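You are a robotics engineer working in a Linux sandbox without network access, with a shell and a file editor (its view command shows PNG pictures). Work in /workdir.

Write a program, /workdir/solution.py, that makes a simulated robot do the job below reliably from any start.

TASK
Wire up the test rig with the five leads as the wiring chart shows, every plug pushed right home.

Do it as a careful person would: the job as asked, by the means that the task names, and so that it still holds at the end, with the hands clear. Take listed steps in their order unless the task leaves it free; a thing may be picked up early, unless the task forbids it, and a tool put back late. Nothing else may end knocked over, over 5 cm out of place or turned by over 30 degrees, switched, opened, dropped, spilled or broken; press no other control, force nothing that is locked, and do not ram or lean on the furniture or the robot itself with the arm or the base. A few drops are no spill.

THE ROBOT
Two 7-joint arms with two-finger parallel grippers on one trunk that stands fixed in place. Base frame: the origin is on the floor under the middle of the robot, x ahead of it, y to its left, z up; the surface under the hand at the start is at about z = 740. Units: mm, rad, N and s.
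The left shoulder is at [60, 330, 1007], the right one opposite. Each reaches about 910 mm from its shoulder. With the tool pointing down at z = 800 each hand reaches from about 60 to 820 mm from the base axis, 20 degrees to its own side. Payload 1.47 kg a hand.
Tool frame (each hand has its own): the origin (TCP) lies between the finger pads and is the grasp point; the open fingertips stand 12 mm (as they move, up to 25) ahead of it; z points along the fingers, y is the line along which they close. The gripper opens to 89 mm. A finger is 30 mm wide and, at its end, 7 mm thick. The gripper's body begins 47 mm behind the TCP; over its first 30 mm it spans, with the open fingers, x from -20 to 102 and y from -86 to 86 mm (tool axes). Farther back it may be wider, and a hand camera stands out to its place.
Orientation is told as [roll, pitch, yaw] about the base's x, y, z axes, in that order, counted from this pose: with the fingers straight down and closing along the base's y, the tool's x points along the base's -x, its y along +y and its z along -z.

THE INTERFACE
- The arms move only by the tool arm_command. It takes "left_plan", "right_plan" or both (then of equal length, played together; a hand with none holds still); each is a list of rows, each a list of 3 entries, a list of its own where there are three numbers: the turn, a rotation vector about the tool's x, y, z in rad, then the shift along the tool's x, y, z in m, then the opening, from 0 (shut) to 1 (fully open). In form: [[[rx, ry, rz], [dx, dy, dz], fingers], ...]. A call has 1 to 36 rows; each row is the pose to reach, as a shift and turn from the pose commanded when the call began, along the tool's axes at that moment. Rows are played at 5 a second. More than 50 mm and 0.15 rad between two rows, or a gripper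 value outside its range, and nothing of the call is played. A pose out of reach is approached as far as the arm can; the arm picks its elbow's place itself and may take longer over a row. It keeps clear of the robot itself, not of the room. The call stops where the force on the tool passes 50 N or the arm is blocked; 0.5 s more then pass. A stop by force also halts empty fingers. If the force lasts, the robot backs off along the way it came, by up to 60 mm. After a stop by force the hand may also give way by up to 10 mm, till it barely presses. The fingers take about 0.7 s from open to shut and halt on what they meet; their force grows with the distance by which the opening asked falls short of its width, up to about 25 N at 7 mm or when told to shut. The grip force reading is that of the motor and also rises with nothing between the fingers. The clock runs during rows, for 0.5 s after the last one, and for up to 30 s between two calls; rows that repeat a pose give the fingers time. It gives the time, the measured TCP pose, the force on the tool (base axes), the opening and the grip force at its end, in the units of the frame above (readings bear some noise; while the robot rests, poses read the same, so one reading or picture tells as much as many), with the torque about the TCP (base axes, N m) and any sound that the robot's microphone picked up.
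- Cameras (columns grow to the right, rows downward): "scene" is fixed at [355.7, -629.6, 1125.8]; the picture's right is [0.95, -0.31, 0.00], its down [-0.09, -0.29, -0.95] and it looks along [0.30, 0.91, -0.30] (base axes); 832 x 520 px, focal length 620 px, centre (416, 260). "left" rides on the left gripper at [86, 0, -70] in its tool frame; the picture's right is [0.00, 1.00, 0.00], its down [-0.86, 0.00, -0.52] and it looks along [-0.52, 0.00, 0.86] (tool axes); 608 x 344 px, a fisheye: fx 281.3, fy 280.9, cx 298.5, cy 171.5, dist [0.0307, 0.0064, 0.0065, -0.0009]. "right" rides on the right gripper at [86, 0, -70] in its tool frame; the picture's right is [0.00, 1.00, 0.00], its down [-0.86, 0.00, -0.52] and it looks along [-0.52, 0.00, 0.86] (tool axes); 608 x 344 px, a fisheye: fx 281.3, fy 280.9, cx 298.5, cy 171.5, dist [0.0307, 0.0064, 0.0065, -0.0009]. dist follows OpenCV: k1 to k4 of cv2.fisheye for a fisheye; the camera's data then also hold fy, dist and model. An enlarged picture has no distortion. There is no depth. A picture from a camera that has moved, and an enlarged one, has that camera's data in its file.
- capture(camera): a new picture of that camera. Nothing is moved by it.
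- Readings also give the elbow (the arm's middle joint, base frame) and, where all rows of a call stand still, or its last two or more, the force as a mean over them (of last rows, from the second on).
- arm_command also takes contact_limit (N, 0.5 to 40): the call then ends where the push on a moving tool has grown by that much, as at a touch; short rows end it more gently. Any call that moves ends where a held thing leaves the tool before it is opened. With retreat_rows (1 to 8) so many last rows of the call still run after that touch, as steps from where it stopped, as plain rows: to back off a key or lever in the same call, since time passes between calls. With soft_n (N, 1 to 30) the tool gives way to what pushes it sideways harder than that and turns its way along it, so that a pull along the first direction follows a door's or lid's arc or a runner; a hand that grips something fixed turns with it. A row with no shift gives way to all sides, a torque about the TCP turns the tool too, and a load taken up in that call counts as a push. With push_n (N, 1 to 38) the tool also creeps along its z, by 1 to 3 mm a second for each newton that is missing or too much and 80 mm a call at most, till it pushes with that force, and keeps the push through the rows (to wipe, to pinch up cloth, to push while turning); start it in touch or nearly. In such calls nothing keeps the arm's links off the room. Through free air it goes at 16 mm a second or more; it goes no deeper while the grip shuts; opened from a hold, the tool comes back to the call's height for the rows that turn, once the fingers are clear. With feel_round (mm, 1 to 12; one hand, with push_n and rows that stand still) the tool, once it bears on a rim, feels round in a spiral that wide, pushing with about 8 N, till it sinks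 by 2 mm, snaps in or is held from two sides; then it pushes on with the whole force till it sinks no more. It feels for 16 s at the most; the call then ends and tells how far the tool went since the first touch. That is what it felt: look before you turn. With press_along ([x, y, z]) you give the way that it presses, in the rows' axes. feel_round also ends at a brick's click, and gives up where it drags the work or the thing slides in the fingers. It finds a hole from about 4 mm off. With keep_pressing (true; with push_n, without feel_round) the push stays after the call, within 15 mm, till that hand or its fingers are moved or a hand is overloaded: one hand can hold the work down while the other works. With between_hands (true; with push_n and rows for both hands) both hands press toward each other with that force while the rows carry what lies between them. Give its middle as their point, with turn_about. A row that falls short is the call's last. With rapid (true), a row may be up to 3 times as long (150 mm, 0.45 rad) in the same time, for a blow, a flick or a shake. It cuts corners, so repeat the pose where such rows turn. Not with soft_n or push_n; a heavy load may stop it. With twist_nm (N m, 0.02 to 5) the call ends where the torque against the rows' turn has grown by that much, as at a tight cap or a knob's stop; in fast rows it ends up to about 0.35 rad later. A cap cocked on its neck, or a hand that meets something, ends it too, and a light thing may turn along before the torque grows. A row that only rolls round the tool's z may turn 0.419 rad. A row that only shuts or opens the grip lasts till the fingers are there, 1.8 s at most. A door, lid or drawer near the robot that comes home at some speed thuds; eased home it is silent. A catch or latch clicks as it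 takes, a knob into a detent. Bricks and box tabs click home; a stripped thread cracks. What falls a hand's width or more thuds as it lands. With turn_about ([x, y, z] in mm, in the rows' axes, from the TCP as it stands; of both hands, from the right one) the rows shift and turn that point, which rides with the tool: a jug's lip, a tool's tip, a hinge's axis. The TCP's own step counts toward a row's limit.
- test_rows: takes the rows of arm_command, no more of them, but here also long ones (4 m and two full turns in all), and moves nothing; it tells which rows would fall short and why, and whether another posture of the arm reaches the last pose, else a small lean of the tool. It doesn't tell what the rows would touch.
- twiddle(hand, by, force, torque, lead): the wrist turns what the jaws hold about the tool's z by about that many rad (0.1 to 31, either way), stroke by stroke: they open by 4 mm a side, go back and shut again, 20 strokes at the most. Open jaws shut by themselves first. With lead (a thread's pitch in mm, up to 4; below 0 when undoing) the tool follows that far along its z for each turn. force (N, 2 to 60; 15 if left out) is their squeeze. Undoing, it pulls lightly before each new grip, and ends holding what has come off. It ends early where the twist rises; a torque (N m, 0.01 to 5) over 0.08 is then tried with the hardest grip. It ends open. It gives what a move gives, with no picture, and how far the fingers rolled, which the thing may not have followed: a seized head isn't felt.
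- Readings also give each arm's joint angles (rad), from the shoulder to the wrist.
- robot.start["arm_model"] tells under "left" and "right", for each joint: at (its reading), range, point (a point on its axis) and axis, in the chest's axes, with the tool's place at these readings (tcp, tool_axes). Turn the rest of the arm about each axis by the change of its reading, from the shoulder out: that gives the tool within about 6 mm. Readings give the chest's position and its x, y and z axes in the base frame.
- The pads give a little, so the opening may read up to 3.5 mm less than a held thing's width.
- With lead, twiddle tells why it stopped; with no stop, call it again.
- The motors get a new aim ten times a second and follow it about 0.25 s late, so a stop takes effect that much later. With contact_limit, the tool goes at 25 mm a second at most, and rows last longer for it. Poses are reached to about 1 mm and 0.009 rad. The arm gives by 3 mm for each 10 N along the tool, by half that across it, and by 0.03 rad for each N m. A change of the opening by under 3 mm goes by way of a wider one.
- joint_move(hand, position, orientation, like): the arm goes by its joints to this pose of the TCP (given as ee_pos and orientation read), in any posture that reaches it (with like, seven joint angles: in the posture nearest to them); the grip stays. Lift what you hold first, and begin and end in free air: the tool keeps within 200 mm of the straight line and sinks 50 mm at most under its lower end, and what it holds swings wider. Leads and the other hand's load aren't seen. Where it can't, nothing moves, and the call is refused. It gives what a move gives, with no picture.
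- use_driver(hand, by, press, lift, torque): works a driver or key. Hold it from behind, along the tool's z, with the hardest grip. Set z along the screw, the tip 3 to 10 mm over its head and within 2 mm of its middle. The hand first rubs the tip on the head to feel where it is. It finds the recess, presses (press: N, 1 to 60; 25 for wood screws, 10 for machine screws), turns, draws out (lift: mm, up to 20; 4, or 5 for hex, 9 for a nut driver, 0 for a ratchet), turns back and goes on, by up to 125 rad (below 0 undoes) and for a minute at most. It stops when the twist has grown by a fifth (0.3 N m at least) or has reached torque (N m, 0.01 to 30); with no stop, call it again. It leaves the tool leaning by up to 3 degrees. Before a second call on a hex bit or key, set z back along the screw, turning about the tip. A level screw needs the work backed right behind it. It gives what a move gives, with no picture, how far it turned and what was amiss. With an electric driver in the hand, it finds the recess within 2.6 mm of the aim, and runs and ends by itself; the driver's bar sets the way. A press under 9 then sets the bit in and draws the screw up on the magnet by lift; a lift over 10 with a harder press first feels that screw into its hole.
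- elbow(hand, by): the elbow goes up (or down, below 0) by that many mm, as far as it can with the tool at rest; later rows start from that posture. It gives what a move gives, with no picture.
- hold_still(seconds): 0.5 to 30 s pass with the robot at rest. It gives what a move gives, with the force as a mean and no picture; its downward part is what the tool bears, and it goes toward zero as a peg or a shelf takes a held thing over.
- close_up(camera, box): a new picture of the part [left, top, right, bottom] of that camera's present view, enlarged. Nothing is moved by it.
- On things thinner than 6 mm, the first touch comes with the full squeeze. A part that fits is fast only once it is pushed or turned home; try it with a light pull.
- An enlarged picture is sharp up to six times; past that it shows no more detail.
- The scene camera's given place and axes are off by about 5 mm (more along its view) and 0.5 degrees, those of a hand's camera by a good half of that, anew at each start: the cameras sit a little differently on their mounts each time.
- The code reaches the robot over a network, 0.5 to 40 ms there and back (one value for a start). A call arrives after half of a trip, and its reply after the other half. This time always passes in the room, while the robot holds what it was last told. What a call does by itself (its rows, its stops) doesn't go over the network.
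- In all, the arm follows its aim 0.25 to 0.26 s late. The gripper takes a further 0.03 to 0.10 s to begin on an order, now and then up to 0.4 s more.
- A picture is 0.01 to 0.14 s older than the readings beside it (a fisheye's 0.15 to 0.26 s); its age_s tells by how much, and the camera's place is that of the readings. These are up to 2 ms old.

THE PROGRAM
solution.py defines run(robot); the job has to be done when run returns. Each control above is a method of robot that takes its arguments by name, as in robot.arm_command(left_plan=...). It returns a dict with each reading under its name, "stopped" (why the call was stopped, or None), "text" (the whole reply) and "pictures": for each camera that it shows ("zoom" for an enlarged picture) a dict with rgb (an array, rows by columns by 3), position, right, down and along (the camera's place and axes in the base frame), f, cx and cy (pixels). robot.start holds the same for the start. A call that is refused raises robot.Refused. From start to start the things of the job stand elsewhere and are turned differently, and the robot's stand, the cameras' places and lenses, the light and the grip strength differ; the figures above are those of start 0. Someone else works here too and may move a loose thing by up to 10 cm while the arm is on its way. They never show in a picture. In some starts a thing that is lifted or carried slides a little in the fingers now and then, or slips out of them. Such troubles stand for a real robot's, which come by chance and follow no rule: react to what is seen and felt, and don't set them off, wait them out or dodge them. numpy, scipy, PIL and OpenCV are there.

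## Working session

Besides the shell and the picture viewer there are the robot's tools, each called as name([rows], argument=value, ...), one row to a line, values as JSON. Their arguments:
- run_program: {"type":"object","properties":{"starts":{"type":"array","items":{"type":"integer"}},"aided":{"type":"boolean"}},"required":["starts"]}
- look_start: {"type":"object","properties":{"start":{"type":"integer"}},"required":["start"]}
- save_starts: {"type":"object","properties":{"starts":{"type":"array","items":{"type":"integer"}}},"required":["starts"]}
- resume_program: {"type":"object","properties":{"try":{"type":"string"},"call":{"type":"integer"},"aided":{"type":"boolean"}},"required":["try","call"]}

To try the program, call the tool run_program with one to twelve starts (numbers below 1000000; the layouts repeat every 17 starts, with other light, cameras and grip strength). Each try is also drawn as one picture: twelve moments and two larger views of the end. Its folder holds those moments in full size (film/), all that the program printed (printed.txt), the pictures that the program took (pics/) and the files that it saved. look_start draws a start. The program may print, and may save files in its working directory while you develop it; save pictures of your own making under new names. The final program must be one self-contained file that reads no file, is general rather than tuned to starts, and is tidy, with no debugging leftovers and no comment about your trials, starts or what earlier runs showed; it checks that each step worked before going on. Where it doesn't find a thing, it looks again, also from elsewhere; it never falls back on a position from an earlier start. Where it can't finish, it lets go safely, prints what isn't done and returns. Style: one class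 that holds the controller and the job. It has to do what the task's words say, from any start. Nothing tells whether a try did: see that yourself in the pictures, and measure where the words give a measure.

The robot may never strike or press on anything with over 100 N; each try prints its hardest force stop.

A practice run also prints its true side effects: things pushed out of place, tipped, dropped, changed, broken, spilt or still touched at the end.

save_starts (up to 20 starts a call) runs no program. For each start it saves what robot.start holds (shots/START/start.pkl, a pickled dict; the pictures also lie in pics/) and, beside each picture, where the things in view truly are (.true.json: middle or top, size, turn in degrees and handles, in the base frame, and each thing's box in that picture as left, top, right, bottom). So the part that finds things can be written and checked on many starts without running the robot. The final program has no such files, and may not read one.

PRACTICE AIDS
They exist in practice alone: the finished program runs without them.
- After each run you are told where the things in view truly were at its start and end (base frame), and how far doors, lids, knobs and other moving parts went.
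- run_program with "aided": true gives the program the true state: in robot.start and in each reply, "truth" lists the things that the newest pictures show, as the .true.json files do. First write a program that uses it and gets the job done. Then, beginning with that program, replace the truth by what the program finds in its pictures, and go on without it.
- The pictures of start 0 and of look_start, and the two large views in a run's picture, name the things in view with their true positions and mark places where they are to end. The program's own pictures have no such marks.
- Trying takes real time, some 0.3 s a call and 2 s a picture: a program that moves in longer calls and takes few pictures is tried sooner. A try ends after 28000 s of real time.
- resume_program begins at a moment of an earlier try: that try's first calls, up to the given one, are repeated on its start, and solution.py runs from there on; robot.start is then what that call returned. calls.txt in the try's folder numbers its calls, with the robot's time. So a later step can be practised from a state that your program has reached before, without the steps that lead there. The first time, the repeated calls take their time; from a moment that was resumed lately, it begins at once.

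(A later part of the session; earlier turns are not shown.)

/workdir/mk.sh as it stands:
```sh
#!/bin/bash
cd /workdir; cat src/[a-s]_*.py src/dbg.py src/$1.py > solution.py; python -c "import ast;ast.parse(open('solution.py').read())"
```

```bash
cd /workdir; cat src/e_survey.py src/f_hand.py
```

```text
    @staticmethod
    def bench_grid(height):
        """The points of the bench map, one a millimetre, in the rig's frame."""
        x, y = np.meshgrid(np.arange(MAP_X[0], MAP_X[1]), np.arange(MAP_Y[0], MAP_Y[1]), indexing="ij")
        return np.stack([x, y, np.full(x.shape, height)], axis=-1).astype(float)

    @staticmethod
    def on_map(image, points):
        """Samples of a bench map at a 2-D array of places (x, y)."""
        return sample(image, np.asarray(points)[..., 1::-1] - (MAP_Y[0], MAP_X[0]))

    def colour_maps(self, view, rig, height):
        """Maps from 0 to 1 of what looks like a plug or a cable of each kind at that height."""
        grid = self.bench_grid(height)
        pixels = project(view, self.from_rig(rig, grid))
        seen = inside(view, pixels, 1)
        image = sample(view["rgb"], pixels)
        mat = seen & (grid[..., 0] > -240) & (grid[..., 0] < -10) & (grid[..., 1] > -590) & (grid[..., 1] < 50)
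        clipped = image > 252
        image *= 100 / np.median(image[mat], axis=0)
        image = np.where(clipped, 1.08 * image.max(axis=-1, keepdims=True), image)
        grey = np.where(seen & (grid[..., 0] < -6), image.mean(axis=-1), 100)
        bench = cv2.medianBlur(np.clip(grey, 0, 255).astype(np.uint8), 51) + np.float32(5)
        red, green, blue = np.moveaxis(image / bench[..., None], -1, 0)
        least, most = np.minimum(red, blue), np.maximum(red, blue)
        maps = {"warm": np.maximum((red - blue - 0.15) / 0.2 * np.clip((green - blue) / 0.08, 0, 1),
                                   (np.minimum(red, green) - 1.01) / 0.08),
                "white": (least - 0.99) / 0.08,
                "power": (red - green - 2 * np.maximum(green - blue - 0.06, 0) - 0.1) / 0.25,
                "motor": (0.72 - most) / 0.15,
                "signal": (blue - red - 0.1) / 0.25, "seen": 1}
        return {name: (np.clip(values, 0, 1) * seen).astype(np.float32) for name, values in maps.items()}

    def find_plugs(self, view, rig, y):
        """The plugs that lie on the bench in the part of it that the survey picture at y covers."""
        maps = self.colour_maps(view, rig, 8)
        grid = self.bench_grid(0)[::2, ::2, :2]
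        wanted = ((grid[..., 0] > -275) & (grid[..., 0] < -18)
                  & (np.abs(np.clip(grid[..., 1], SURVEY_Y[-1], SURVEY_Y[0]) - y) < 125))
        yaws = np.linspace(-np.pi, np.pi, 40, endpoint=False)
        ahead = heading(yaws)
        guesses = []
        for kind, (nose, _, _) in NOSE.items():
            length, width, height = BODY[kind]
            body = cv2.GaussianBlur(maps["white" if kind == "signal" else "warm"], (0, 0), 1.5)
            cable = cv2.GaussianBlur(cv2.dilate(maps[kind], np.ones((3, 3))), (0, 0), 1.0)
            thick = cv2.GaussianBlur(body, (0, 0), 4)[::2, ::2] > 0.55
            places = grid[thick & wanted]
            if not len(places):
                continue

            def mean(image, *spots):
                return np.mean([self.on_map(image, places[:, None] + x * ahead + y * ahead[:, ::-1] * (-1, 1))
                                for x, y in spots], axis=0)

            side, back = width / 2 - 3, -length / 2
            filled = mean(body, *itertools.product((-9, 0, 9), (-side, side)), (nose / 2 - back, 0))
            free = 1 - mean(body, *itertools.product((-6, 6), (-side - 10, side + 10)), (nose + 6 - back, 0),
                            (back - 9, side + 2), (back - 9, -side - 2))
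            scores = filled * free * mean(cable, (back - 7, 0), (back - 12, 0), (back - 19, 0))
            while scores.max() > 0.35:
                index, turn = np.unravel_index(scores.argmax(), scores.shape)
                origin = np.r_[places[index] + ahead[turn] * length / 2, height / 2]
                guesses.append((scores.max(), kind, places[index], origin, yaws[turn]))
                scores[np.linalg.norm(places - places[index], axis=1) < 12] = 0
        plugs = []
        for score, kind, place, origin, yaw in sorted(guesses, key=lambda guess: -guess[0]):
            if all(np.linalg.norm(place - plug["at"]) > 16 or plug["quality"] < score + 0.8 for plug in plugs):
                origin, axes, share = self.lying_plug(view, kind, self.from_rig(rig, origin), axes_of(rig[3] + yaw))
                middle = self.to_rig(rig, origin - axes[:, 0] * BODY[kind][0] / 2)
                if share > 0.55 and share + score > 1.25:
                    plugs.append(plug_at(kind, middle[:2], wrapped(yaw_of(axes) - rig[3]), quality=share + score))
        return plugs

    def trace_cable(self, cable, plug, others):
        """Follow a plug's cable over its colour map. Gives {key of another plug: (score, path to
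        it)}, and under None the best path of a cable's length that ends anywhere."""
        def boot(plug):
            return around(plug, (-22, 0))

        turns = np.linspace(-0.16, 0.16, 9)
        paths, headings = boot(plug)[None, None], np.array([plug["yaw"] + np.pi])
        bends, scores, ends = np.zeros(1), np.zeros(1), {}
        for step in range(1, CABLE_STEPS + 6):
            bends = np.clip(0.7 * bends[:, None] + turns, -0.35, 0.35)
            headings = headings[:, None] + bends
            places = paths[:, -1, None] + 5 * heading(headings)
            scores = scores[:, None] + self.on_map(cable, places) - 12 * turns ** 2
            order = np.argsort(-scores, axis=None)
            cells = np.c_[places.reshape(-1, 2) / 2.5, headings.ravel() / 0.15].round() @ (1e6, 1e3, 1)
            keep = order[np.sort(np.unique(cells[order], return_index=True)[1])[:400]]
            paths = np.concatenate([paths[keep // len(turns)], places.reshape(-1, 1, 2)[keep]], axis=1)
            bends, headings, scores = bends.ravel()[keep], headings.ravel()[keep], scores.ravel()[keep]
            if step == CABLE_STEPS:
                ends[None] = (scores[0] / step, paths[0])
            for key, other in others.items() if step >= 40 else ():
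                values = (scores - np.linalg.norm(paths[:, -1] - boot(other), axis=1)
                          - 8 * np.abs(wrapped(headings - other["yaw"])) - 1.5 * abs(step - CABLE_STEPS)) / step
                if values.max() > ends.get(key, (-np.inf,))[0]:
                    ends[key] = (values.max(), paths[values.argmax()])
        return ends

    # ---------------------------------------------------------------- surveying the bench

    def survey(self, stations, height=282, pitch=0.1):
        """Take those of the pictures at these stations that are missing or out of date."""
        rig = self.rig["left"]
        here = self.to_rig(rig, self.aim["left"][0])[1]
        for y in sorted(set(stations) - set(self.pictures), reverse=bool(here > SURVEY_Y[1])):
            self.make_room("left")
            position = self.from_rig(rig, (-146 + 370 * (pitch - 0.1), y, height))
            options = [tool_axes(rig[3] + yaw, pitch) for yaw in (0, -0.15, 0.15, -0.3, 0.3)]
            axes = next((axes for axes in options if self.within_easy_reach("left", [(position, axes)])),
                        options[0])
            view = self.look_from("left", position, axes, (158, 0, 438, 280), MAX_OPENING)
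            self.pictures[y] = {"maps": self.colour_maps(view, rig, 3), "plugs": self.find_plugs(view, rig, y)}

    def loose_plugs(self):
        plugs = []
        for plug in sorted((plug for picture in self.pictures.values() for plug in picture["plugs"]),
                           key=lambda plug: -plug["quality"]):
            room = sum(kind == plug["kind"] for name, (_, kind) in SOCKETS.items()
                       if name in USED and name not in self.wired)
            if (sum(other["kind"] == plug["kind"] for other in plugs) < room
                    and all(np.linalg.norm(plug["at"] - other["at"]) > (15 if plug["quality"] > 1.6 else 24)
                            for other in plugs)):
                plugs.append(plug)
        return plugs

    def mosaic(self):
        """The colour maps of the survey pictures, joined."""
        layers = [picture["maps"] for picture in self.pictures.values()]
        best = np.argmax([picture["maps"]["seen"] * (1000 - np.abs(np.arange(*MAP_Y) - y))
                          for y, picture in self.pictures.items()], axis=0)
        return {kind: np.choose(best, [layer[kind] for layer in layers]) for kind in NOSE}

    def find_leads(self):
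        """How the leads lie: each one's left and right end, its course, the pair of sockets that
        it is plugged into (or None) and how far it lies under each of the others."""
        maps, plugs = self.mosaic(), dict(enumerate(self.loose_plugs()))
        begun = {name: pair for pair in CHART for name in pair if self.wired & set(pair) == {name}}
        plugs.update((name, seated(name)) for name in begun)
        links = []
        for key, plug in plugs.items():
            cable = cv2.GaussianBlur(maps[plug["kind"]], (0, 0), 1.0)
            ridge = (cable - 0.6 * cv2.GaussianBlur(cable, (0, 0), 5.0)) / 0.75
            others = {i: other for i, other in plugs.items() if i != key and other["kind"] == plug["kind"]
                      and not (i in begun and key in begun)}
            for other, (score, path) in self.trace_cable(ridge, plug, others).items():
                rank = 0.1 * (key in begun) - 0.8 if other is None else score + 0.4 * (key in begun or other in begun)
                links.append((rank, key, other, path))
        leads = [self.layout([seated(name) for name in pair]) for pair in CHART if self.wired.issuperset(pair)]
        unwired = [SOCKETS[pair[0]][1] for pair in CHART if not self.wired & set(pair)]
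        for _, key, other, path in sorted(links, key=lambda link: -link[0]):
            socket = next((name for name in (key, other) if name in begun), None)
            if key not in plugs or other not in [None, *plugs] or not (socket or plugs[key]["kind"] in unwired):
                continue
            steps = np.diff(path, axis=0)
            yaws = np.unwrap(np.arctan2(steps[:, 1], steps[:, 0]))
            first = plugs.pop(key)
            second = plugs.pop(other, None) or plug_at(first["kind"], path[-1] + 22 * heading(yaws[-1]),
                                                       wrapped(yaws[-1]), hidden=True)
            if socket:
                order = 1 if (key == socket) == (socket == begun[socket][0]) else -1
            else:
                order = 1 if yaws[-1] > yaws[0] else -1
                unwired.remove(first["kind"])
            leads.append(self.layout([first, second][::order], path[::order]))
        for (i, first), (j, second) in itertools.combinations(enumerate(leads), 2):
            verdicts = [] if first["pair"] or second["pair"] else self.crossings(first, second, maps)
            if verdicts:
                first["under"][j], second["under"][i] = 1 - np.mean(verdicts), np.mean(verdicts)
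        return leads

    @staticmethod
    def layout(ends, course=None):
        sockets = {end.get("socket") for end in ends}
        return {"ends": ends, "course": free_course(ends) if course is None else course, "under": {},
                "pair": next((pair for pair in CHART if sockets & set(pair)), None), "done": None not in sockets}

    def crossings(self, first, second, maps):
        """For each crossing of two leads, whether the first is the one on top."""
        courses = [evenly(np.vstack([around(lead["ends"][0], (24, 0)), lead["course"], around(lead["ends"][1], (24, 0))]))
                   for lead in (first, second)]
        offsets = courses[0][:, None] - courses[1]
        nearest = np.linalg.norm(offsets, axis=-1).argmin(axis=1)
        offset, along = offsets[np.arange(len(nearest)), nearest], np.gradient(courses[1], axis=0)[nearest]
        side = offset[:, 0] * along[:, 1] > offset[:, 1] * along[:, 0]
        verdicts = []
        for crossing in np.flatnonzero((side[1:] != side[:-1]) & (np.linalg.norm(offset[1:], axis=1) < 2.5)):
            unbroken = []
            for lead, course, index in zip((first, second), courses, (crossing, nearest[crossing])):
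                from_tip = min(index, len(course) - index)
                colour = cv2.dilate(maps[lead["ends"][0]["kind"]], np.ones((3, 3)))
                shown = self.on_map(colour, course[None, max(index - 6, 0):index + 7]).min()
                unbroken.append(0.5 if from_tip < 42 else shown - 0.001 * from_tip)
            verdicts.append(unbroken[0] > unbroken[1])
        return verdicts

    # ---------------------------------------------------------------- handling plugs

    def plug_pose(self, hand, plug, height=None, pitch=0.0):
        """A plug's pose in the base frame: where it is, or with its underside at that height."""
        rig, (length, _, thickness) = self.rig[hand], BODY[plug["kind"]]
        if height is None:
            height = SOCKET_HEIGHT - thickness / 2 if "socket" in plug else 0
        axes = axes_of(rig[3] + plug["yaw"], pitch)
        return self.from_rig(rig, np.r_[plug["at"], height + thickness / 2]) + axes[:, 0] * length / 2, axes

    @staticmethod
    def usual_grip(kind):
        """A plug's pose in the tool's frame when it is held as intended."""
        tool = tool_axes(0, GRIP_LEAN)
        tips = np.array([-GRIP_BACK, 0, TIP_GAP - BODY[kind][2] / 2])
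        return tool.T @ -tips + (0, 0, FINGER_REACH), tool.T

    @staticmethod
    def tool_pose(grip, origin, axes):
        """The tool's pose that brings a plug held with this grip to that pose."""
        tool = axes @ grip[1].T
        return origin - tool @ grip[0], tool

    def tool_over(self, hand, plug, height=None, pitch=0.0):
        return self.tool_pose(self.usual_grip(plug["kind"]), *self.plug_pose(hand, plug, height, pitch))

    def approach(self, hand, plug):
        """The tool's poses high over a plug, just over it and at it."""
        tcp, tool = self.tool_over(hand, plug)
        return [(tcp + height * UP, tool) for height in (110, 48, 0)]

    def held_pose(self, hand):
        tcp, tool = self.pose(hand)
        return tcp + tool @ self.grip[0], tool @ self.grip[1]

    def holds(self, hand, kind):
        return self.opening[hand] == 0 and abs(self.state[hand + "_opening"] - BODY[kind][1]) < 1.5

    def hover(self, hand, plug):
        """Bring the open fingers just over a plug. Gives a picture of it."""
        high, low, _ = self.approach(hand, plug)
        if np.linalg.norm(self.aim[hand][0][:2] - high[0][:2]) > 10:
            self.travel(hand, *high, opening=BODY[plug["kind"]][1] + 10, rest=0)
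        self.travel(hand, *low, opening=BODY[plug["kind"]][1] + 10, rest=6)
        return self.look(hand, (208, 70, 388, 250))

    def plug_in_socket(self, hand, name, view):
        """The pose of the plug in a socket and how far it is from home; None if none is seen."""
        home, axes = self.plug_pose(hand, seated(name))
        origin, found, share = self.search_plug(
            view, SOCKETS[name][1], home, axes, (range(-10, 2), (-1, 0, 1), [0]), ([0], [0], (-0.04, 0, 0.04)),
            (2, 1, 0.3, 0.02, 0.02, 0.03), lambda points: points[:, 0] < -1.15)
        print('   socket', name, axes.T @ (origin - home), round(share, 2))  #DBG
        return (origin, found, axes[:, 0] @ (home - origin)) if share > 0.5 else None

    def locate(self, hand, plug):
        """Look at a plug from close by. Gives its pose."""
        kind, view = plug["kind"], self.hover(hand, plug)
        if kind == "cable":
            return self.plug_pose(hand, plug)
        if "socket" in plug:
            found = self.plug_in_socket(hand, plug["socket"], view)
            if found is None:
                raise RuntimeError(f"no plug is seen in {plug['socket']}")
            return found[:2]
        found = self.lying_plug(view, kind, *self.plug_pose(hand, plug))
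        if found[2] < 0.85:
            propped = self.propped_plug(view, kind, *self.plug_pose(hand, plug))
            print('   locate', round(found[2], 2), round(propped[2], 2), propped[0][2] - BENCH_Z, turn_of(self.plug_pose(hand, plug)[1].T @ propped[1]))  #DBG
            found = propped if propped[2] > found[2] + 0.1 else found
        if found[2] < 0.6:
            raise RuntimeError(f"a {kind} plug is not where it was seen")
        return found[:2]

    def pick(self, hand, plug):
        """Take a plug between the fingers, leaving it where it is."""
        kind = plug["kind"]
        origin, axes = self.locate(hand, plug)
        half = np.array([BODY[kind][0] / 2, 0, 0])
        level = axes_of(yaw_of(axes))
        tcp, tool = self.tool_pose(self.usual_grip(kind), origin + (level - axes) @ half, level)
        tcp[2] = max(tcp[2] - 1, self.tool_over(hand, plug)[0][2]) - 1.5 * (kind == "cable")
        self.travel(hand, tcp + 42 * UP, tool, rest=0)
        if not self.move(hand, tcp, pace=8, contact_limit=3):
            height = self.pose(hand)[0][2]
            if height > tcp[2] + 4.5:
                raise RuntimeError(f"the fingers met something beside a {kind} plug")
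            self.move(hand, np.r_[tcp[:2], height + 0.5])
        self.move(hand, opening=0, rest=2)
        tcp, tool = self.pose(hand)
        self.grip = (tool.T @ (origin + (level - axes) @ half - tcp) * (1, 0, 1), self.usual_grip(kind)[1])
        if not self.holds(hand, kind):
            raise RuntimeError(f"the fingers did not shut on the {kind} plug alone")

    def see_grip(self, hand, kind):
        """Measure how the plug sits in the fingers. Gives the picture."""
        view = self.look(hand, (223, 180, 373, 330))
        side = BODY[kind][1] / 2 - ROUNDING - 0.3
        freedom = np.array([2, 1, 2, 0.03, 0.08, 0.02])

        def beyond_pads(points):
            return (points[:, 0] > -3.5) | (np.abs(points[:, 1]) < side)

        found = self.held_pose(hand)
        for _ in range(2):
            found = self.fit_plug(view, kind, *found[:2], freedom, beyond_pads)
        if found[2] < 0.85:
            slid = self.search_plug(view, kind, *self.held_pose(hand), (range(-9, 10), [0], range(-6, 7)),
                                    ([0], np.linspace(-0.4, 0.4, 11), [0]), freedom, beyond_pads)
            found = max(found, slid, key=lambda fit: fit[2])
        origin, axes, share = found
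        print('   grip', kind, axes.T @ (origin - self.held_pose(hand)[0]), turn_of(self.held_pose(hand)[1].T @ axes) * 100, round(share, 2))  #DBG
        if share < 0.55:
            raise RuntimeError(f"the {kind} plug is not seen in the fingers")
        tcp, tool = self.pose(hand)
        self.grip = (tool.T @ (origin - tcp), tool.T @ axes)
        return view

    def sits_well(self, kind):
        """Whether the held plug sits so that the fingers stay clear of the rig."""
        tips = self.grip[1].T @ (FINGER_REACH * UP - self.grip[0])
        pitch = turn_of(self.usual_grip(kind)[1].T @ self.grip[1])[1]
        return tips[0] < 2.5 - GRIP_BACK and tips[2] < 2.5 and abs(pitch) < 0.1 + 0.02 * min(self.setbacks, 6)

    def before_socket(self, hand, kind, mouth, gap):
        """The tool's pose with the held plug's nose `gap` before a socket's mouth."""
        axes = axes_of(self.rig[hand][3])
        return self.tool_pose(self.grip, mouth - axes[:, 0] * (NOSE[kind][0] + gap), axes)

    def mouth(self, hand, name):
        return self.from_rig(self.rig[hand], (0, SOCKETS[name][0], SOCKET_HEIGHT))

    def sight(self, hand, name):
        """Hold the plug before a socket and measure both in one picture. Gives the socket's mouth."""
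        kind, mouth = SOCKETS[name][1], self.mouth(hand, name)
        self.carry(hand, kind, *self.before_socket(hand, kind, mouth, 24), pace=15, rest=6)
        view = self.see_grip(hand, kind)
        if not self.sits_well(kind):
            raise RuntimeError(f"the {kind} plug sits badly in the fingers")
        seen = self.rim_middle(view, self.rig[hand], name)
        if seen is None or np.linalg.norm(seen - mouth) > 1: print('   mouth', name, None if seen is None else seen - mouth)  #DBG
        return mouth if seen is None else seen

    def nose_from(self, hand, kind, mouth):
        """Where the held plug's tip is, seen from a socket's mouth along the rig's axes."""
        origin, axes = self.held_pose(hand)
        return (origin + axes[:, 0] * NOSE[kind][0] - mouth) @ axes_of(self.rig[hand][3])

    def enter(self, hand, kind, mouth):
        """Feed the nose into the socket, making up for the arm's small errors. True once it is in."""
        across = axes_of(self.rig[hand][3]) * (0, 1, 1)
        aim = mouth
        for _ in range(4):
            for _ in range(5):
                self.carry(hand, kind, *self.before_socket(hand, kind, aim, 3), pace=8)
                error = across @ self.nose_from(hand, kind, mouth)
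                if np.linalg.norm(error) < 0.85:
                    break
                aim = aim - 0.5 * error
            self.move(hand, *self.before_socket(hand, kind, aim, -4.5), pace=2.5, contact_limit=13)
            nose = self.nose_from(hand, kind, mouth)
            print('   enter', error, nose)  #DBG
            if nose[0] > 1.4:
                return nose[2] > -0.9
            aim = aim - 0.6 * across @ nose
        return False

    def push_home(self, hand, kind, mouth):
        """Push the plug in to its stop. True if it got there or its catch was heard to take."""
        nose, heard = NOSE[kind][0], False
        for excess in (5, 8):
            self.move(hand, *self.before_socket(hand, kind, mouth, -nose - excess), pace=3, rest=2,
                      contact_limit=32)
            heard = heard or "snap" in self.state["text"]
            depth = self.nose_from(hand, kind, mouth)[0]
            print('   home', self.nose_from(hand, kind, mouth) - (nose, 0, 0), self.force(hand), heard)  #DBG
            if heard and depth > nose - 1.2 and self.force(hand)[0] < -10:
                break
        self.move(hand, *self.before_socket(hand, kind, mouth, -depth - 0.5))
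        return heard or abs(depth - nose) < 1

    def insert(self, hand, name):
        kind = SOCKETS[name][1]
        for higher in (0, 0.9, -0.9):
            mouth = self.sight(hand, name) + higher * UP
            if self.enter(hand, kind, mouth) and self.push_home(hand, kind, mouth):
                self.wired.add(name)
                self.let_go(hand)
                return
        raise RuntimeError(f"the plug did not go into {name}")

    def carry(self, hand, kind, position, axes, **options):
        self.travel(hand, position, axes, **options)
        if not self.holds(hand, kind):
            raise RuntimeError(f"the {kind} plug left the fingers")

    def carry_over(self, hand, plug, height, pitch=0.0, **options):
        """Carry the held plug to this height over a place."""
        self.carry(hand, plug["kind"], *self.tool_pose(self.grip, *self.plug_pose(hand, plug, height, pitch)),
                   **options)

    def set_down(self, hand, plug):
        """Lower the held plug onto the place under it and let go."""
        self.move(hand, *self.tool_pose(self.grip, *self.plug_pose(hand, plug, 0.5)), pace=10, contact_limit=3)
        self.let_go(hand)

    def let_go(self, hand):
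        """Open the fingers a little and lift them clear."""
        if self.opening[hand] == 0:
            self.move(hand, opening=self.state[hand + "_opening"] + 10, rest=2)
        self.rise(hand, BENCH_Z + 100)

    def check_socket(self, name, hand=None):
        """Look whether the plug is home in its socket, and push it again if it stands out."""
        plug = seated(name)
        if hand is None:
            hand = self.able_hand(plug, lambda hand: self.approach(hand, plug))
            if hand is None:
                raise RuntimeError(f"no arm reaches {name}")
            self.prepare(hand, self.approach(hand, plug))
        found = self.plug_in_socket(hand, name, self.hover(hand, plug))
        if found is None:
            self.wired.discard(name)
            self.pictures.clear()
        elif found[2] < 1.8:
            self.checked.add(name)
        else:
            self.pick(hand, plug)
            self.push_home(hand, plug["kind"], self.mouth(hand, name))
            self.let_go(hand)
```

```bash
cd /workdir; cat src/g_plan.py src/dbg.py src/t_run.py
```

```text
    # ---------------------------------------------------------------- planning

    @staticmethod
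    def trailing(lead, side, goal, sweep):
        """Where a lead's other plug comes to lie when the one on this side is taken to the goal:
        over the bench (sweep None) or hoisted. None if the two would cross."""
        other, toward = lead["ends"][1 - side], 2 * side - 1
        if "socket" in other:
            return other if sweep is None and "socket" in goal else None
        if sweep is None:
            ahead, aside = (other["at"] - goal["at"]) * (1, toward)
            if aside < 35 or "socket" in lead["ends"][side]:
                return None
            lag = 30 * ramp(aside, 200, 140)
            aside = np.clip(aside + 0.25 * max(-ahead, 0), 55, 145)
            ahead = 0.28 * ahead if ahead > 0 else max(0.65 * ahead - 5 - lag, -115)
        else:
            ahead = -0.6 * max(sweep, 0) - (27 if "socket" in goal else 0)
            aside = 70 + min(sweep, 0.4 * sweep)
        yaw = toward * (0.005 * (aside - 56) + 0.0085 * max(-ahead - 20, 0))
        return plug_at(goal["kind"], goal["at"] + (ahead, toward * aside), yaw)

    def options(self, leads):
        """The ways in which the leads may come to lie, beginning with the present ones, and the
        moves between them. A lead is put aside once at most before it is wired."""
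        layouts, moves = [dict(lead, owner=owner) for owner, lead in enumerate(leads)], []

        def add(source, result, **move):
            moves.append(dict(move, source=source, result=result, lead=layouts[source]))

        def offer(source, side, goal, sweep, result=None):
            lead = layouts[source]
            plug, other = lead["ends"][side], self.trailing(lead, side, goal, sweep)
            if (other is None or "hidden" in plug or not self.in_reach(plug, goal)
                    or not all(MAT_Y[0] < end["at"][1] < MAT_Y[1] for end in (goal, other))):
                return
            after = self.layout([goal, other][::1 - 2 * side])
            if result is None:
                layouts.append(dict(after, owner=lead["owner"]))
            add(source, result or len(layouts) - 1, side=side, plug=plug, goal=goal, sweep=sweep, after=after)

        for owner, lead in enumerate(leads):
            kind, first = lead["ends"][0]["kind"], len(layouts)
            if lead["done"]:
                continue
            for side, plug in enumerate(lead["ends"]):
                for x, aside in itertools.product((-190, -125, -65), (-160, -80, -40, 0, 40, 80, 160)):
                    if np.hypot(x - plug["at"][0], aside) > 30:
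                        offer(owner, side, plug_at(kind, (x, plug["at"][1] + aside)), None)
                for y in range(-540 - 50 * side, 1 - 50 * side, 50):
                    offer(owner, side, plug_at(kind, (LANDING_X - 15, y)), 0.0)
            if lead["pair"] is None:
                ways = list(itertools.product(np.linspace(0.2, 0.8, 7), (0, np.pi)))
                holds = [on_cable(lead["course"], *way) for way in ways]
                for y in range(-540, -59, 80):
                    after = self.layout([plug_at(kind, (-80, y + aside)) for aside in (32, -32)])
                    layouts.append(dict(after, owner=owner))
                    for way, hold in zip(ways, holds):
                        add(owner, len(layouts) - 1, side=None, plug=hold, goal=on_cable(after["course"], *way),
                            sweep=0.0, after=after)
            sources = [owner, *range(first, len(layouts))]
            for pair in CHART:
                if pair == lead["pair"] or (lead["pair"] is None and SOCKETS[pair[0]][1] == kind
                                            and not self.wired & set(pair)):
                    layouts.append(dict(self.layout([seated(name) for name in pair]), owner=owner))
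                    for source, side, sweep in itertools.product(sources, (0, 1), (None, *SWEEPS)):
                        offer(source, side, seated(pair[side]), sweep, len(layouts) - 1)
        return layouts, moves

    def in_reach(self, plug, goal):
        """Whether, by a rough rule, one hand gets from a plug to the goal."""
        places = self.from_rig(self.rig["left"], [(*plug["at"], 0), (*goal["at"], 0)])[:, :2]
        by_wall = max(plug["at"][1], goal["at"][1]) > -125 and min(plug["at"][1], goal["at"][1]) < -340
        return not by_wall and any(np.linalg.norm(places - SHOULDER[hand], axis=1).max() < REACH for hand in HANDS)

    @staticmethod
    def gauge(layouts):
        """A function that gives the least distance of some places from each of the layouts."""
        corner, size = np.array([MAP_X[0], MAP_Y[0]]), np.diff([MAP_X, MAP_Y]).ravel() // 2
        fields = np.zeros((*size, len(layouts)), np.uint8)
        for index, layout in enumerate(layouts):
            lines = [layout["course"]] + [around(end, SILHOUETTE) for end in layout["ends"]]
            free = cv2.polylines(np.ones(size, np.uint8), [np.int32((line - corner)[:, ::-1] / 2) for line in lines],
                                 False, 0)
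            fields[..., index] = np.minimum(2 * cv2.distanceTransform(free, cv2.DIST_L2, 3), 255)

        def gap(places):
            cells = np.clip(((places - corner) / 2).astype(int), 0, size - 1)
            return fields[cells[:, 0], cells[:, 1]].min(axis=0).astype(float)

        return gap

    @staticmethod
    def footprint(plug):
        """The places that a plug and the open fingers beside it cover."""
        return around(plug, [(20, 0), *itertools.product((-22, -14, -6, 2, 10), (-21, -11, 0, 11, 21))])

    def awkwardness(self, plug, lead):
        """What it costs to take a lead there, apart from the other leads."""
        (x, y), yaw = plug["at"], plug["yaw"]
        by_rig = x + 10 * abs(np.cos(yaw)) + 36 * abs(np.sin(yaw))
        course = evenly(lead["course"])
        here = plug.get("part", plug is lead["ends"][1]) * len(course)
        rest = np.vstack([course[np.abs(np.arange(len(course)) - here) > 40]]
                         + [around(end, SILHOUETTE) for end in lead["ends"] if end is not plug])
        return (6 * ramp(y, 30, 5) + 6 * ramp(y, -630, -595) + 4 * ramp(x, -240, -205) + 6 * ramp(by_rig, 5, -8)
                + 3 * ramp(abs(yaw), 2, 0.7) + 10 * ramp(y, -150, -190) * ramp(yaw, 0.8, 0.55)
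                + 6 * ramp(y, 0, -30) * ramp(yaw, -0.7, -0.45)
                + 10 * ramp(cdist(self.footprint(plug), rest).min(), 3, 9)
                + 5 * sum(np.linalg.norm(plug["at"] - at) < 12 for at in self.misses))

    def costs(self, layouts, moves, count):
        """The cost of each move by itself, and what each layout of another lead adds to it."""
        gap = self.gauge(layouts)
        fixed = np.array([layout["pair"] is not None for layout in layouts])
        done = np.array([layout["done"] for layout in layouts])
        owners = np.array([layout["owner"] for layout in layouts])
        pairs = np.array([CHART.index(layout["pair"]) if layout["pair"] else -1 for layout in layouts])
        spans = np.array([[end["at"][1] for end in layout["ends"]] for layout in layouts])
        part = np.linspace(0, 1, 16)[:, None]

        def enclosed(plug):
            return done & (plug["at"][0] > -160) & (np.prod(spans - plug["at"][1], axis=1) < 0)

        def taking(lead, plug, hoisting):
            loose = lead["pair"] is None
            above = ((np.arange(len(layouts)) >= count) | (fixed & loose)).astype(float)
            above[list(lead["under"])] = list(lead["under"].values())
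            cost = above * (gap(lead["course"]) < 5) * np.where(fixed & ~hoisting, 2, 5)
            for end in lead["ends"] if loose else ():
                cost += (6 if hoisting or end is plug else 1.5) * enclosed(end)
            if "socket" in plug:
                return 7, cost
            near = gap(self.footprint(plug))
            return self.awkwardness(plug, lead), cost + np.where(fixed, 14 * ramp(near, 4, 14),
                                                                 (3 + 5 * above) * ramp(near, 3, 7))

        def leaving(lead, side):
            near = gap(self.footprint(lead["ends"][side]))
            tail = gap(lead["course"][::1 - 2 * side][:5])
            return np.where(fixed, 12 * ramp(near, 4, 20) + 3 * (tail < 8), 7 * ramp(near, 4, 18))

        own, added, taken = np.zeros(len(moves)), np.zeros((len(moves), len(layouts))), {}
        for index, move in enumerate(moves):
            lead, side, plug, goal, sweep, after = (move[key] for key in
                                                    ("lead", "side", "plug", "goal", "sweep", "after"))
            wiring, hoisting = "socket" in goal, np.bool_(sweep is not None)
            if (id(plug), hoisting) not in taken:
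                taken[id(plug), hoisting] = taking(lead, plug, hoisting)
            base, cost = taken[id(plug), hoisting]
            cost = cost + 0.5 * (fixed & ~done) + (1 if wiring else 3) * ~fixed * (gap(after["course"]) < 8)
            if wiring:
                cost = np.where(pairs == CHART.index(after["pair"]), np.inf, cost)
            else:
                base += 2
            for end in (0, 1):
                if "socket" not in after["ends"][end]:
                    base += (1 if wiring else 0.3) * self.awkwardness(after["ends"][end], after)
                    cost = cost + (1 if wiring else 0.3) * leaving(after, end)
            if side is None:
                base += 6 + 6 * abs(plug["part"] - 0.5) + 0.002 * abs(goal["at"][1] - plug["at"][1])
                cost = cost + 6 * fixed * (gap(after["course"]) < 20)
            elif not after["done"]:
                other = after["ends"][1 - side]
                if hoisting:
                    start = np.array([LANDING_X - 52, goal["at"][1] + (2 * side - 1) * (sweep + 12)])
                    base += 1 + 0.002 * (abs(sweep) + abs(goal["at"][1] - plug["at"][1]))
                else:
                    start = lead["ends"][1 - side]["at"]
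                    halfway = (free_course(lead["ends"]) + after["course"]) / 2
                    base += 0.003 * np.linalg.norm(goal["at"] - plug["at"]) + 2 * ("hidden" in lead["ends"][1 - side])
                    cost = cost + 2 * (gap(halfway) < 5) + 3 * fixed * (not wiring) * (
                        gap(plug["at"] + part * (goal["at"] - plug["at"])) < 20)
                cost = cost + 4 * ramp(gap(start + part[3:] * (other["at"] - start)), 10, 22)
            own[index], added[index] = base, np.where(owners == lead["owner"], 0, cost)
        return own, added

    @staticmethod
    def first_move(layouts, moves, own, added, count):
        """Beam search for the cheapest order of moves that wires the most. Gives its first move."""
        owner, source, result = np.array([(move["lead"]["owner"], move["source"], move["result"]) for move in moves]).T
        unfinished = np.array([not layout["done"] for layout in layouts])
        states, totals, firsts = np.arange(count)[None], np.zeros(1), None
        best = (np.inf, None)
        for step in range(count + 3):
            rows, chosen = np.nonzero((states[:, owner] == source) & np.isfinite(own))
            states = states[rows]
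            totals = totals[rows] + (own[chosen] + added[chosen[:, None], states].sum(axis=1)) * (1 + 0.02 * step)
            firsts = chosen if firsts is None else firsts[rows]
            states[np.arange(len(rows)), owner[chosen]] = result[chosen]
            left = unfinished[states].sum(axis=1)
            order = np.argsort(totals)[:np.isfinite(totals).sum()]
            keep = []
            for level in np.unique(left[order]):
                group = order[left[order] == level][:4000]
                group = group[np.sort(np.unique(states[group] @ 1024 ** np.arange(count), return_index=True)[1])]
                keep.extend(group[:600])
                if level < unfinished[:count].sum():
                    best = min(best, (totals[group[0]] + 100 * level, firsts[group[0]]))
            states, totals, firsts = states[keep], totals[keep], firsts[keep]
        print('  plan', round(float(best[0]), 1), end='')  #DBG
        return best[1]

    @staticmethod
    def path(move):
        """The stops on a move's way, as (place, height, pitch, pace)."""
        side, plug, goal, sweep = move["side"], move["plug"], move["goal"], move["sweep"]
        if side is None:
            hang = 5 * CABLE_STEPS * max(plug["part"], 1 - plug["part"])
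            drop = dict(goal, at=np.array([-75, goal["at"][1]]))
            return [(plug, SKIM, 0, 15), (plug, hang + 100, 0, 22), (drop, hang + 100, 0, 22),
                    (drop, hang + 20, 0, 12), (goal, 10, 0, 12)]
        kind, toward = plug["kind"], 2 * side - 1
        end = plug_at(kind, (LANDING_X, goal["at"][1])) if "socket" in goal else goal
        if sweep is None:
            height = CARRY if "socket" in goal else SKIM
            return [(plug, height, 0, 22), (end, height, 0, 22)]
        start = plug_at(kind, (LANDING_X, plug["at"][1])) if "socket" in plug else plug
        top = plug_at(kind, np.clip(move["lead"]["ends"][1 - side]["at"] + (50, -20 * toward), (-130, -590), (-45, -20)))
        drop = plug_at(kind, end["at"] + (12, toward * sweep))
        end = plug_at(kind, end["at"] + (0, toward * min(sweep, 0)))
        return [(start, SKIM - 2, 0, 22), (top, TOUCHDOWN, HOIST_TILT, 22), (top, HOISTED, HOIST_TILT, 15),
                (drop, HOISTED, HOIST_TILT, 18), (drop, TOUCHDOWN, HOIST_TILT, 10), (end, CARRY, 0, 12)]

    def route(self, hand, move):
        """The tool's poses during a move."""
        return (self.approach(hand, move["plug"]) + [self.tool_over(hand, *stop[:3]) for stop in self.path(move)]
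                + self.approach(hand, move["goal"])[::-1])

    def able_hand(self, plug, route):
        """The hand that gets through the poses that `route` gives for it with the least strain."""
        for hand in HANDS if plug["at"][1] > -480 else HANDS[::-1]:
            if self.best_posture(hand, route(hand)) is not None:
                return hand
        return None

    def next_move(self, leads):
        """The first move of the best plan that an arm can begin, with that hand; or None."""
        layouts, moves = self.options(leads)
        if not moves:
            return None
        own, added = self.costs(layouts, moves, len(leads))
        own += self.chance.uniform(0, 0.7 * max(self.setbacks - 4, 0), len(own))
        for _ in range(60):
            index = self.first_move(layouts, moves, own, added, len(leads))
            if index is None:
                break
            move = moves[index]
            plug, yaw = move["plug"], move["goal"]["yaw"]
            hand = self.able_hand(plug, lambda hand: self.route(hand, move))
            if hand:
                return dict(move, hand=hand)
            own[index] = np.inf
            if not self.able_hand(plug, lambda hand: self.approach(hand, plug)
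                                  + [self.tool_over(hand, dict(plug, yaw=yaw), CARRY)]):
                own[[other["plug"] is plug for other in moves]] = np.inf
        return None

    # ---------------------------------------------------------------- the job

    def make_move(self, move, leads):
        """Take a plug and put it into a socket or on another place of the bench."""
        hand, goal, plug = move["hand"], move["goal"], move["plug"]
        touched = np.r_[move["lead"]["course"][:, 1], move["after"]["course"][:, 1]]
        self.pictures = {y: picture for y, picture in self.pictures.items() if y in SURVEY_Y
                         and not move["lead"]["under"] and not touched.min() - 150 < y < touched.max() + 150}
        self.prepare(hand, self.route(hand, move))
        try:
            self.pick(hand, plug)
        except RuntimeError:
            self.misses.append(plug["at"])
            self.checked.discard(plug.get("socket"))
            raise
        try:
            for place, height, pitch, pace in self.path(move):
                self.carry_over(hand, place, height, pitch, pace=pace, rest=0, eased=height > 2 * CARRY)
                self.wired.discard(plug.get("socket"))
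            if "socket" not in goal:
                self.set_down(hand, goal)
                return
            self.insert(hand, goal["socket"])
        except RuntimeError:
            self.checked.clear()
            if self.holds(hand, plug["kind"]):
                self.put_back(move, leads)
            raise
        self.check_socket(goal["socket"], hand)
        if move["after"]["done"]:
            self.setbacks = 0

    def put_back(self, move, leads):
        """Set the held plug down on the clearest place near the hand."""
        hand, kind = move["hand"], move["goal"]["kind"]
        x, y, z = self.to_rig(self.rig[hand], self.held_pose(hand)[0])
        gap = self.gauge([lead for index, lead in enumerate(leads) if index != move["source"]]
                         + [self.layout([end, end]) for end in move["after"]["ends"] if end is not move["goal"]])
        spots = [plug_at(kind, (ahead, np.clip(y + aside, -590, 0)), move["goal"]["yaw"])
                 for ahead in (-55, -75, -95) for aside in range(-40, 41, 10)]
        spot = max(spots, key=lambda spot: min(gap(self.footprint(spot)).min(), 20) - 0.05 * abs(spot["at"][1] - y))
        if x > LANDING_X + 10:
            self.move(hand, self.aim[hand][0] - 25 * axes_of(self.rig[hand][3])[:, 0], pace=8)
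        for height in (max(z, CARRY), SKIM):
            self.carry_over(hand, spot, height, pace=20)
        self.set_down(hand, spot)

    def step(self):
        """Do the next thing that the job needs. False if there is nothing more that can be done."""
        if not self.calibrated:
            self.find_rig()
        if self.wired.issuperset(USED) and not self.inspected:
            self.inspected = True
            self.checked.clear()
        doubtful = [name for name in USED if name in self.wired - self.checked]
        if doubtful:
            self.check_socket(doubtful[0])
            return True
        if self.wired.issuperset(USED):
            return False
        self.inspected = False
        self.survey(SURVEY_Y)
        leads = self.find_leads()
        if len(leads) < len(CHART) or any("hidden" in end for lead in leads if lead["pair"] for end in lead["ends"]):
            self.survey(SECOND_Y, 250, 0.0)
            leads = self.find_leads()
        print('t', self.state['t'], ' '.join(l['ends'][0]['kind'][0] + ''.join('(W)' if 'socket' in e else '(%d,%d,%d%s)' % (*e['at'], np.degrees(e['yaw']), '?' * ('hidden' in e)) for e in l['ends']) + ''.join('<%s%.1f' % (leads[u]['ends'][0]['kind'][0], w) for u, w in l['under'].items() if w) for l in leads if not l['done']))  #DBG
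        move = self.next_move(leads)
        if move is None:
            if self.pictures.keys() >= set(SECOND_Y):
                return False
            self.survey(SECOND_Y, 250, 0.0)
            return True
        print(' MOVE', move['hand'], move['goal']['kind'], move['plug']['at'].round(), '->', move['goal'].get('socket', move['goal']['at'].round()), move['sweep'], 'expect', move['after']['ends'][1 - (move['side'] or 0)]['at'].round(), move['plug'].get('part', ''))  #DBG
        self.setbacks += 1
        self.make_move(move, leads)
        return True

    def recover(self):
        """Let go, and bring an arm that is not parked back into a known posture."""
        self.pictures.clear()
        for hand in HANDS:
            self.let_go(hand)
            if np.linalg.norm(self.aim[hand][0] - PARK[hand]) > 20:
                self.take_posture(hand, next(self.hub_postures(hand)))
                self.park(hand)

    def attempt(self, action):
        """Run an action. Gives what it gives, or None if it met with trouble."""
        try:
            return action()
        except (RuntimeError, self.robot.Refused) as trouble:
            print("Trouble:", trouble)
            return None

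    def wire_up(self):
        for _ in range(150):
            going = self.attempt(self.step)
            if going is None:
                self.attempt(self.recover)
            elif not going:
                break
            if self.state['t'] > 1500: break  #DBG
        for hand in HANDS:
            self.attempt(lambda: self.let_go(hand))
            self.attempt(lambda: self.park(hand))
        missing = [" - ".join(pair) for pair in CHART if not (self.wired & self.checked).issuperset(pair)]
        print("Not done: " + ", ".join(missing) if missing else "All five leads are wired and seen to be home.")

import pickle as _pk, time as _time, builtins as _bi, traceback as _tb
np.set_printoptions(precision=2, suppress=True, linewidth=170)
_N = [0]
def print(*a, **k):
    with open('dbg.txt', 'a') as f: _bi.print(*a, file=f, **k)
_look = Wiring.look
def _look2(self, hand, box):
    import inspect
    v = _look(self, hand, box)
    tag = [f.function for f in inspect.stack()[1:5]]
    d = dict(tag=tag, hand=hand, raw=dict(v["raw"], rgb=cv2.imencode('.png', v["rgb"].astype(np.uint8))[1]), mount=self.mount[hand].copy(), rig=self.rig.get(hand), t=self.state["t"], truth=getattr(self, 'last_truth', None), wired=set(self.wired), grip=self.grip, call=self.robot.calls)
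    with open('log.pkl', 'ab') as f: _pk.dump(d, f)
    if tag[0] != 'look_from': print('   [look', _N[0], tag[0], 'call', self.robot.calls, ']')
    _N[0] += 1
    return v
Wiring.look = _look2
class _Spy:
    def __init__(s, r): s.r = r; s.start = r.start; s.Refused = r.Refused; s.owner = None; s.calls = 0
    def __getattr__(s, n):
        f = getattr(s.r, n)
        def g(**kw):
            s.calls += 1
            out = f(**kw)
            if 'truth' in out and s.owner is not None and n == 'close_up': s.owner.last_truth = out['truth']
            if n != 'close_up':
                with open('calls.pkl', 'ab') as f2: _pk.dump((s.calls, n, kw, {k: v for k, v in out.items() if k not in ('pictures', 'truth', 'arm_model')}, s.owner.wall if s.owner else None), f2)
                extra = [x for x in out['text'].split('\n') if not x.startswith(('t:', 'left_', 'right_', 'chest', 'left joints', 'right joints', 'stops so', 'hardest'))]
                if extra: print('      >', out.get('t'), s.calls, n, [x[:90] for x in extra])
            return out
        return g

def run(robot):
    with open('calls.pkl', 'wb') as f: _pk.dump({k: v for k, v in robot.start.items() if k not in ('pictures', 'truth')}, f)
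    spy = _Spy(robot); w = Wiring(spy); spy.owner = w
    try:
        w.wire_up()
    except Exception:
        print(_tb.format_exc()); _bi.print(_tb.format_exc()[-200:])
    _bi.print('wired', len(w.wired), 'looks', _N[0])
```

```bash
cd /workdir; ./mk.sh t_run; wc -l solution.py
```

```text
1503 solution.py
```

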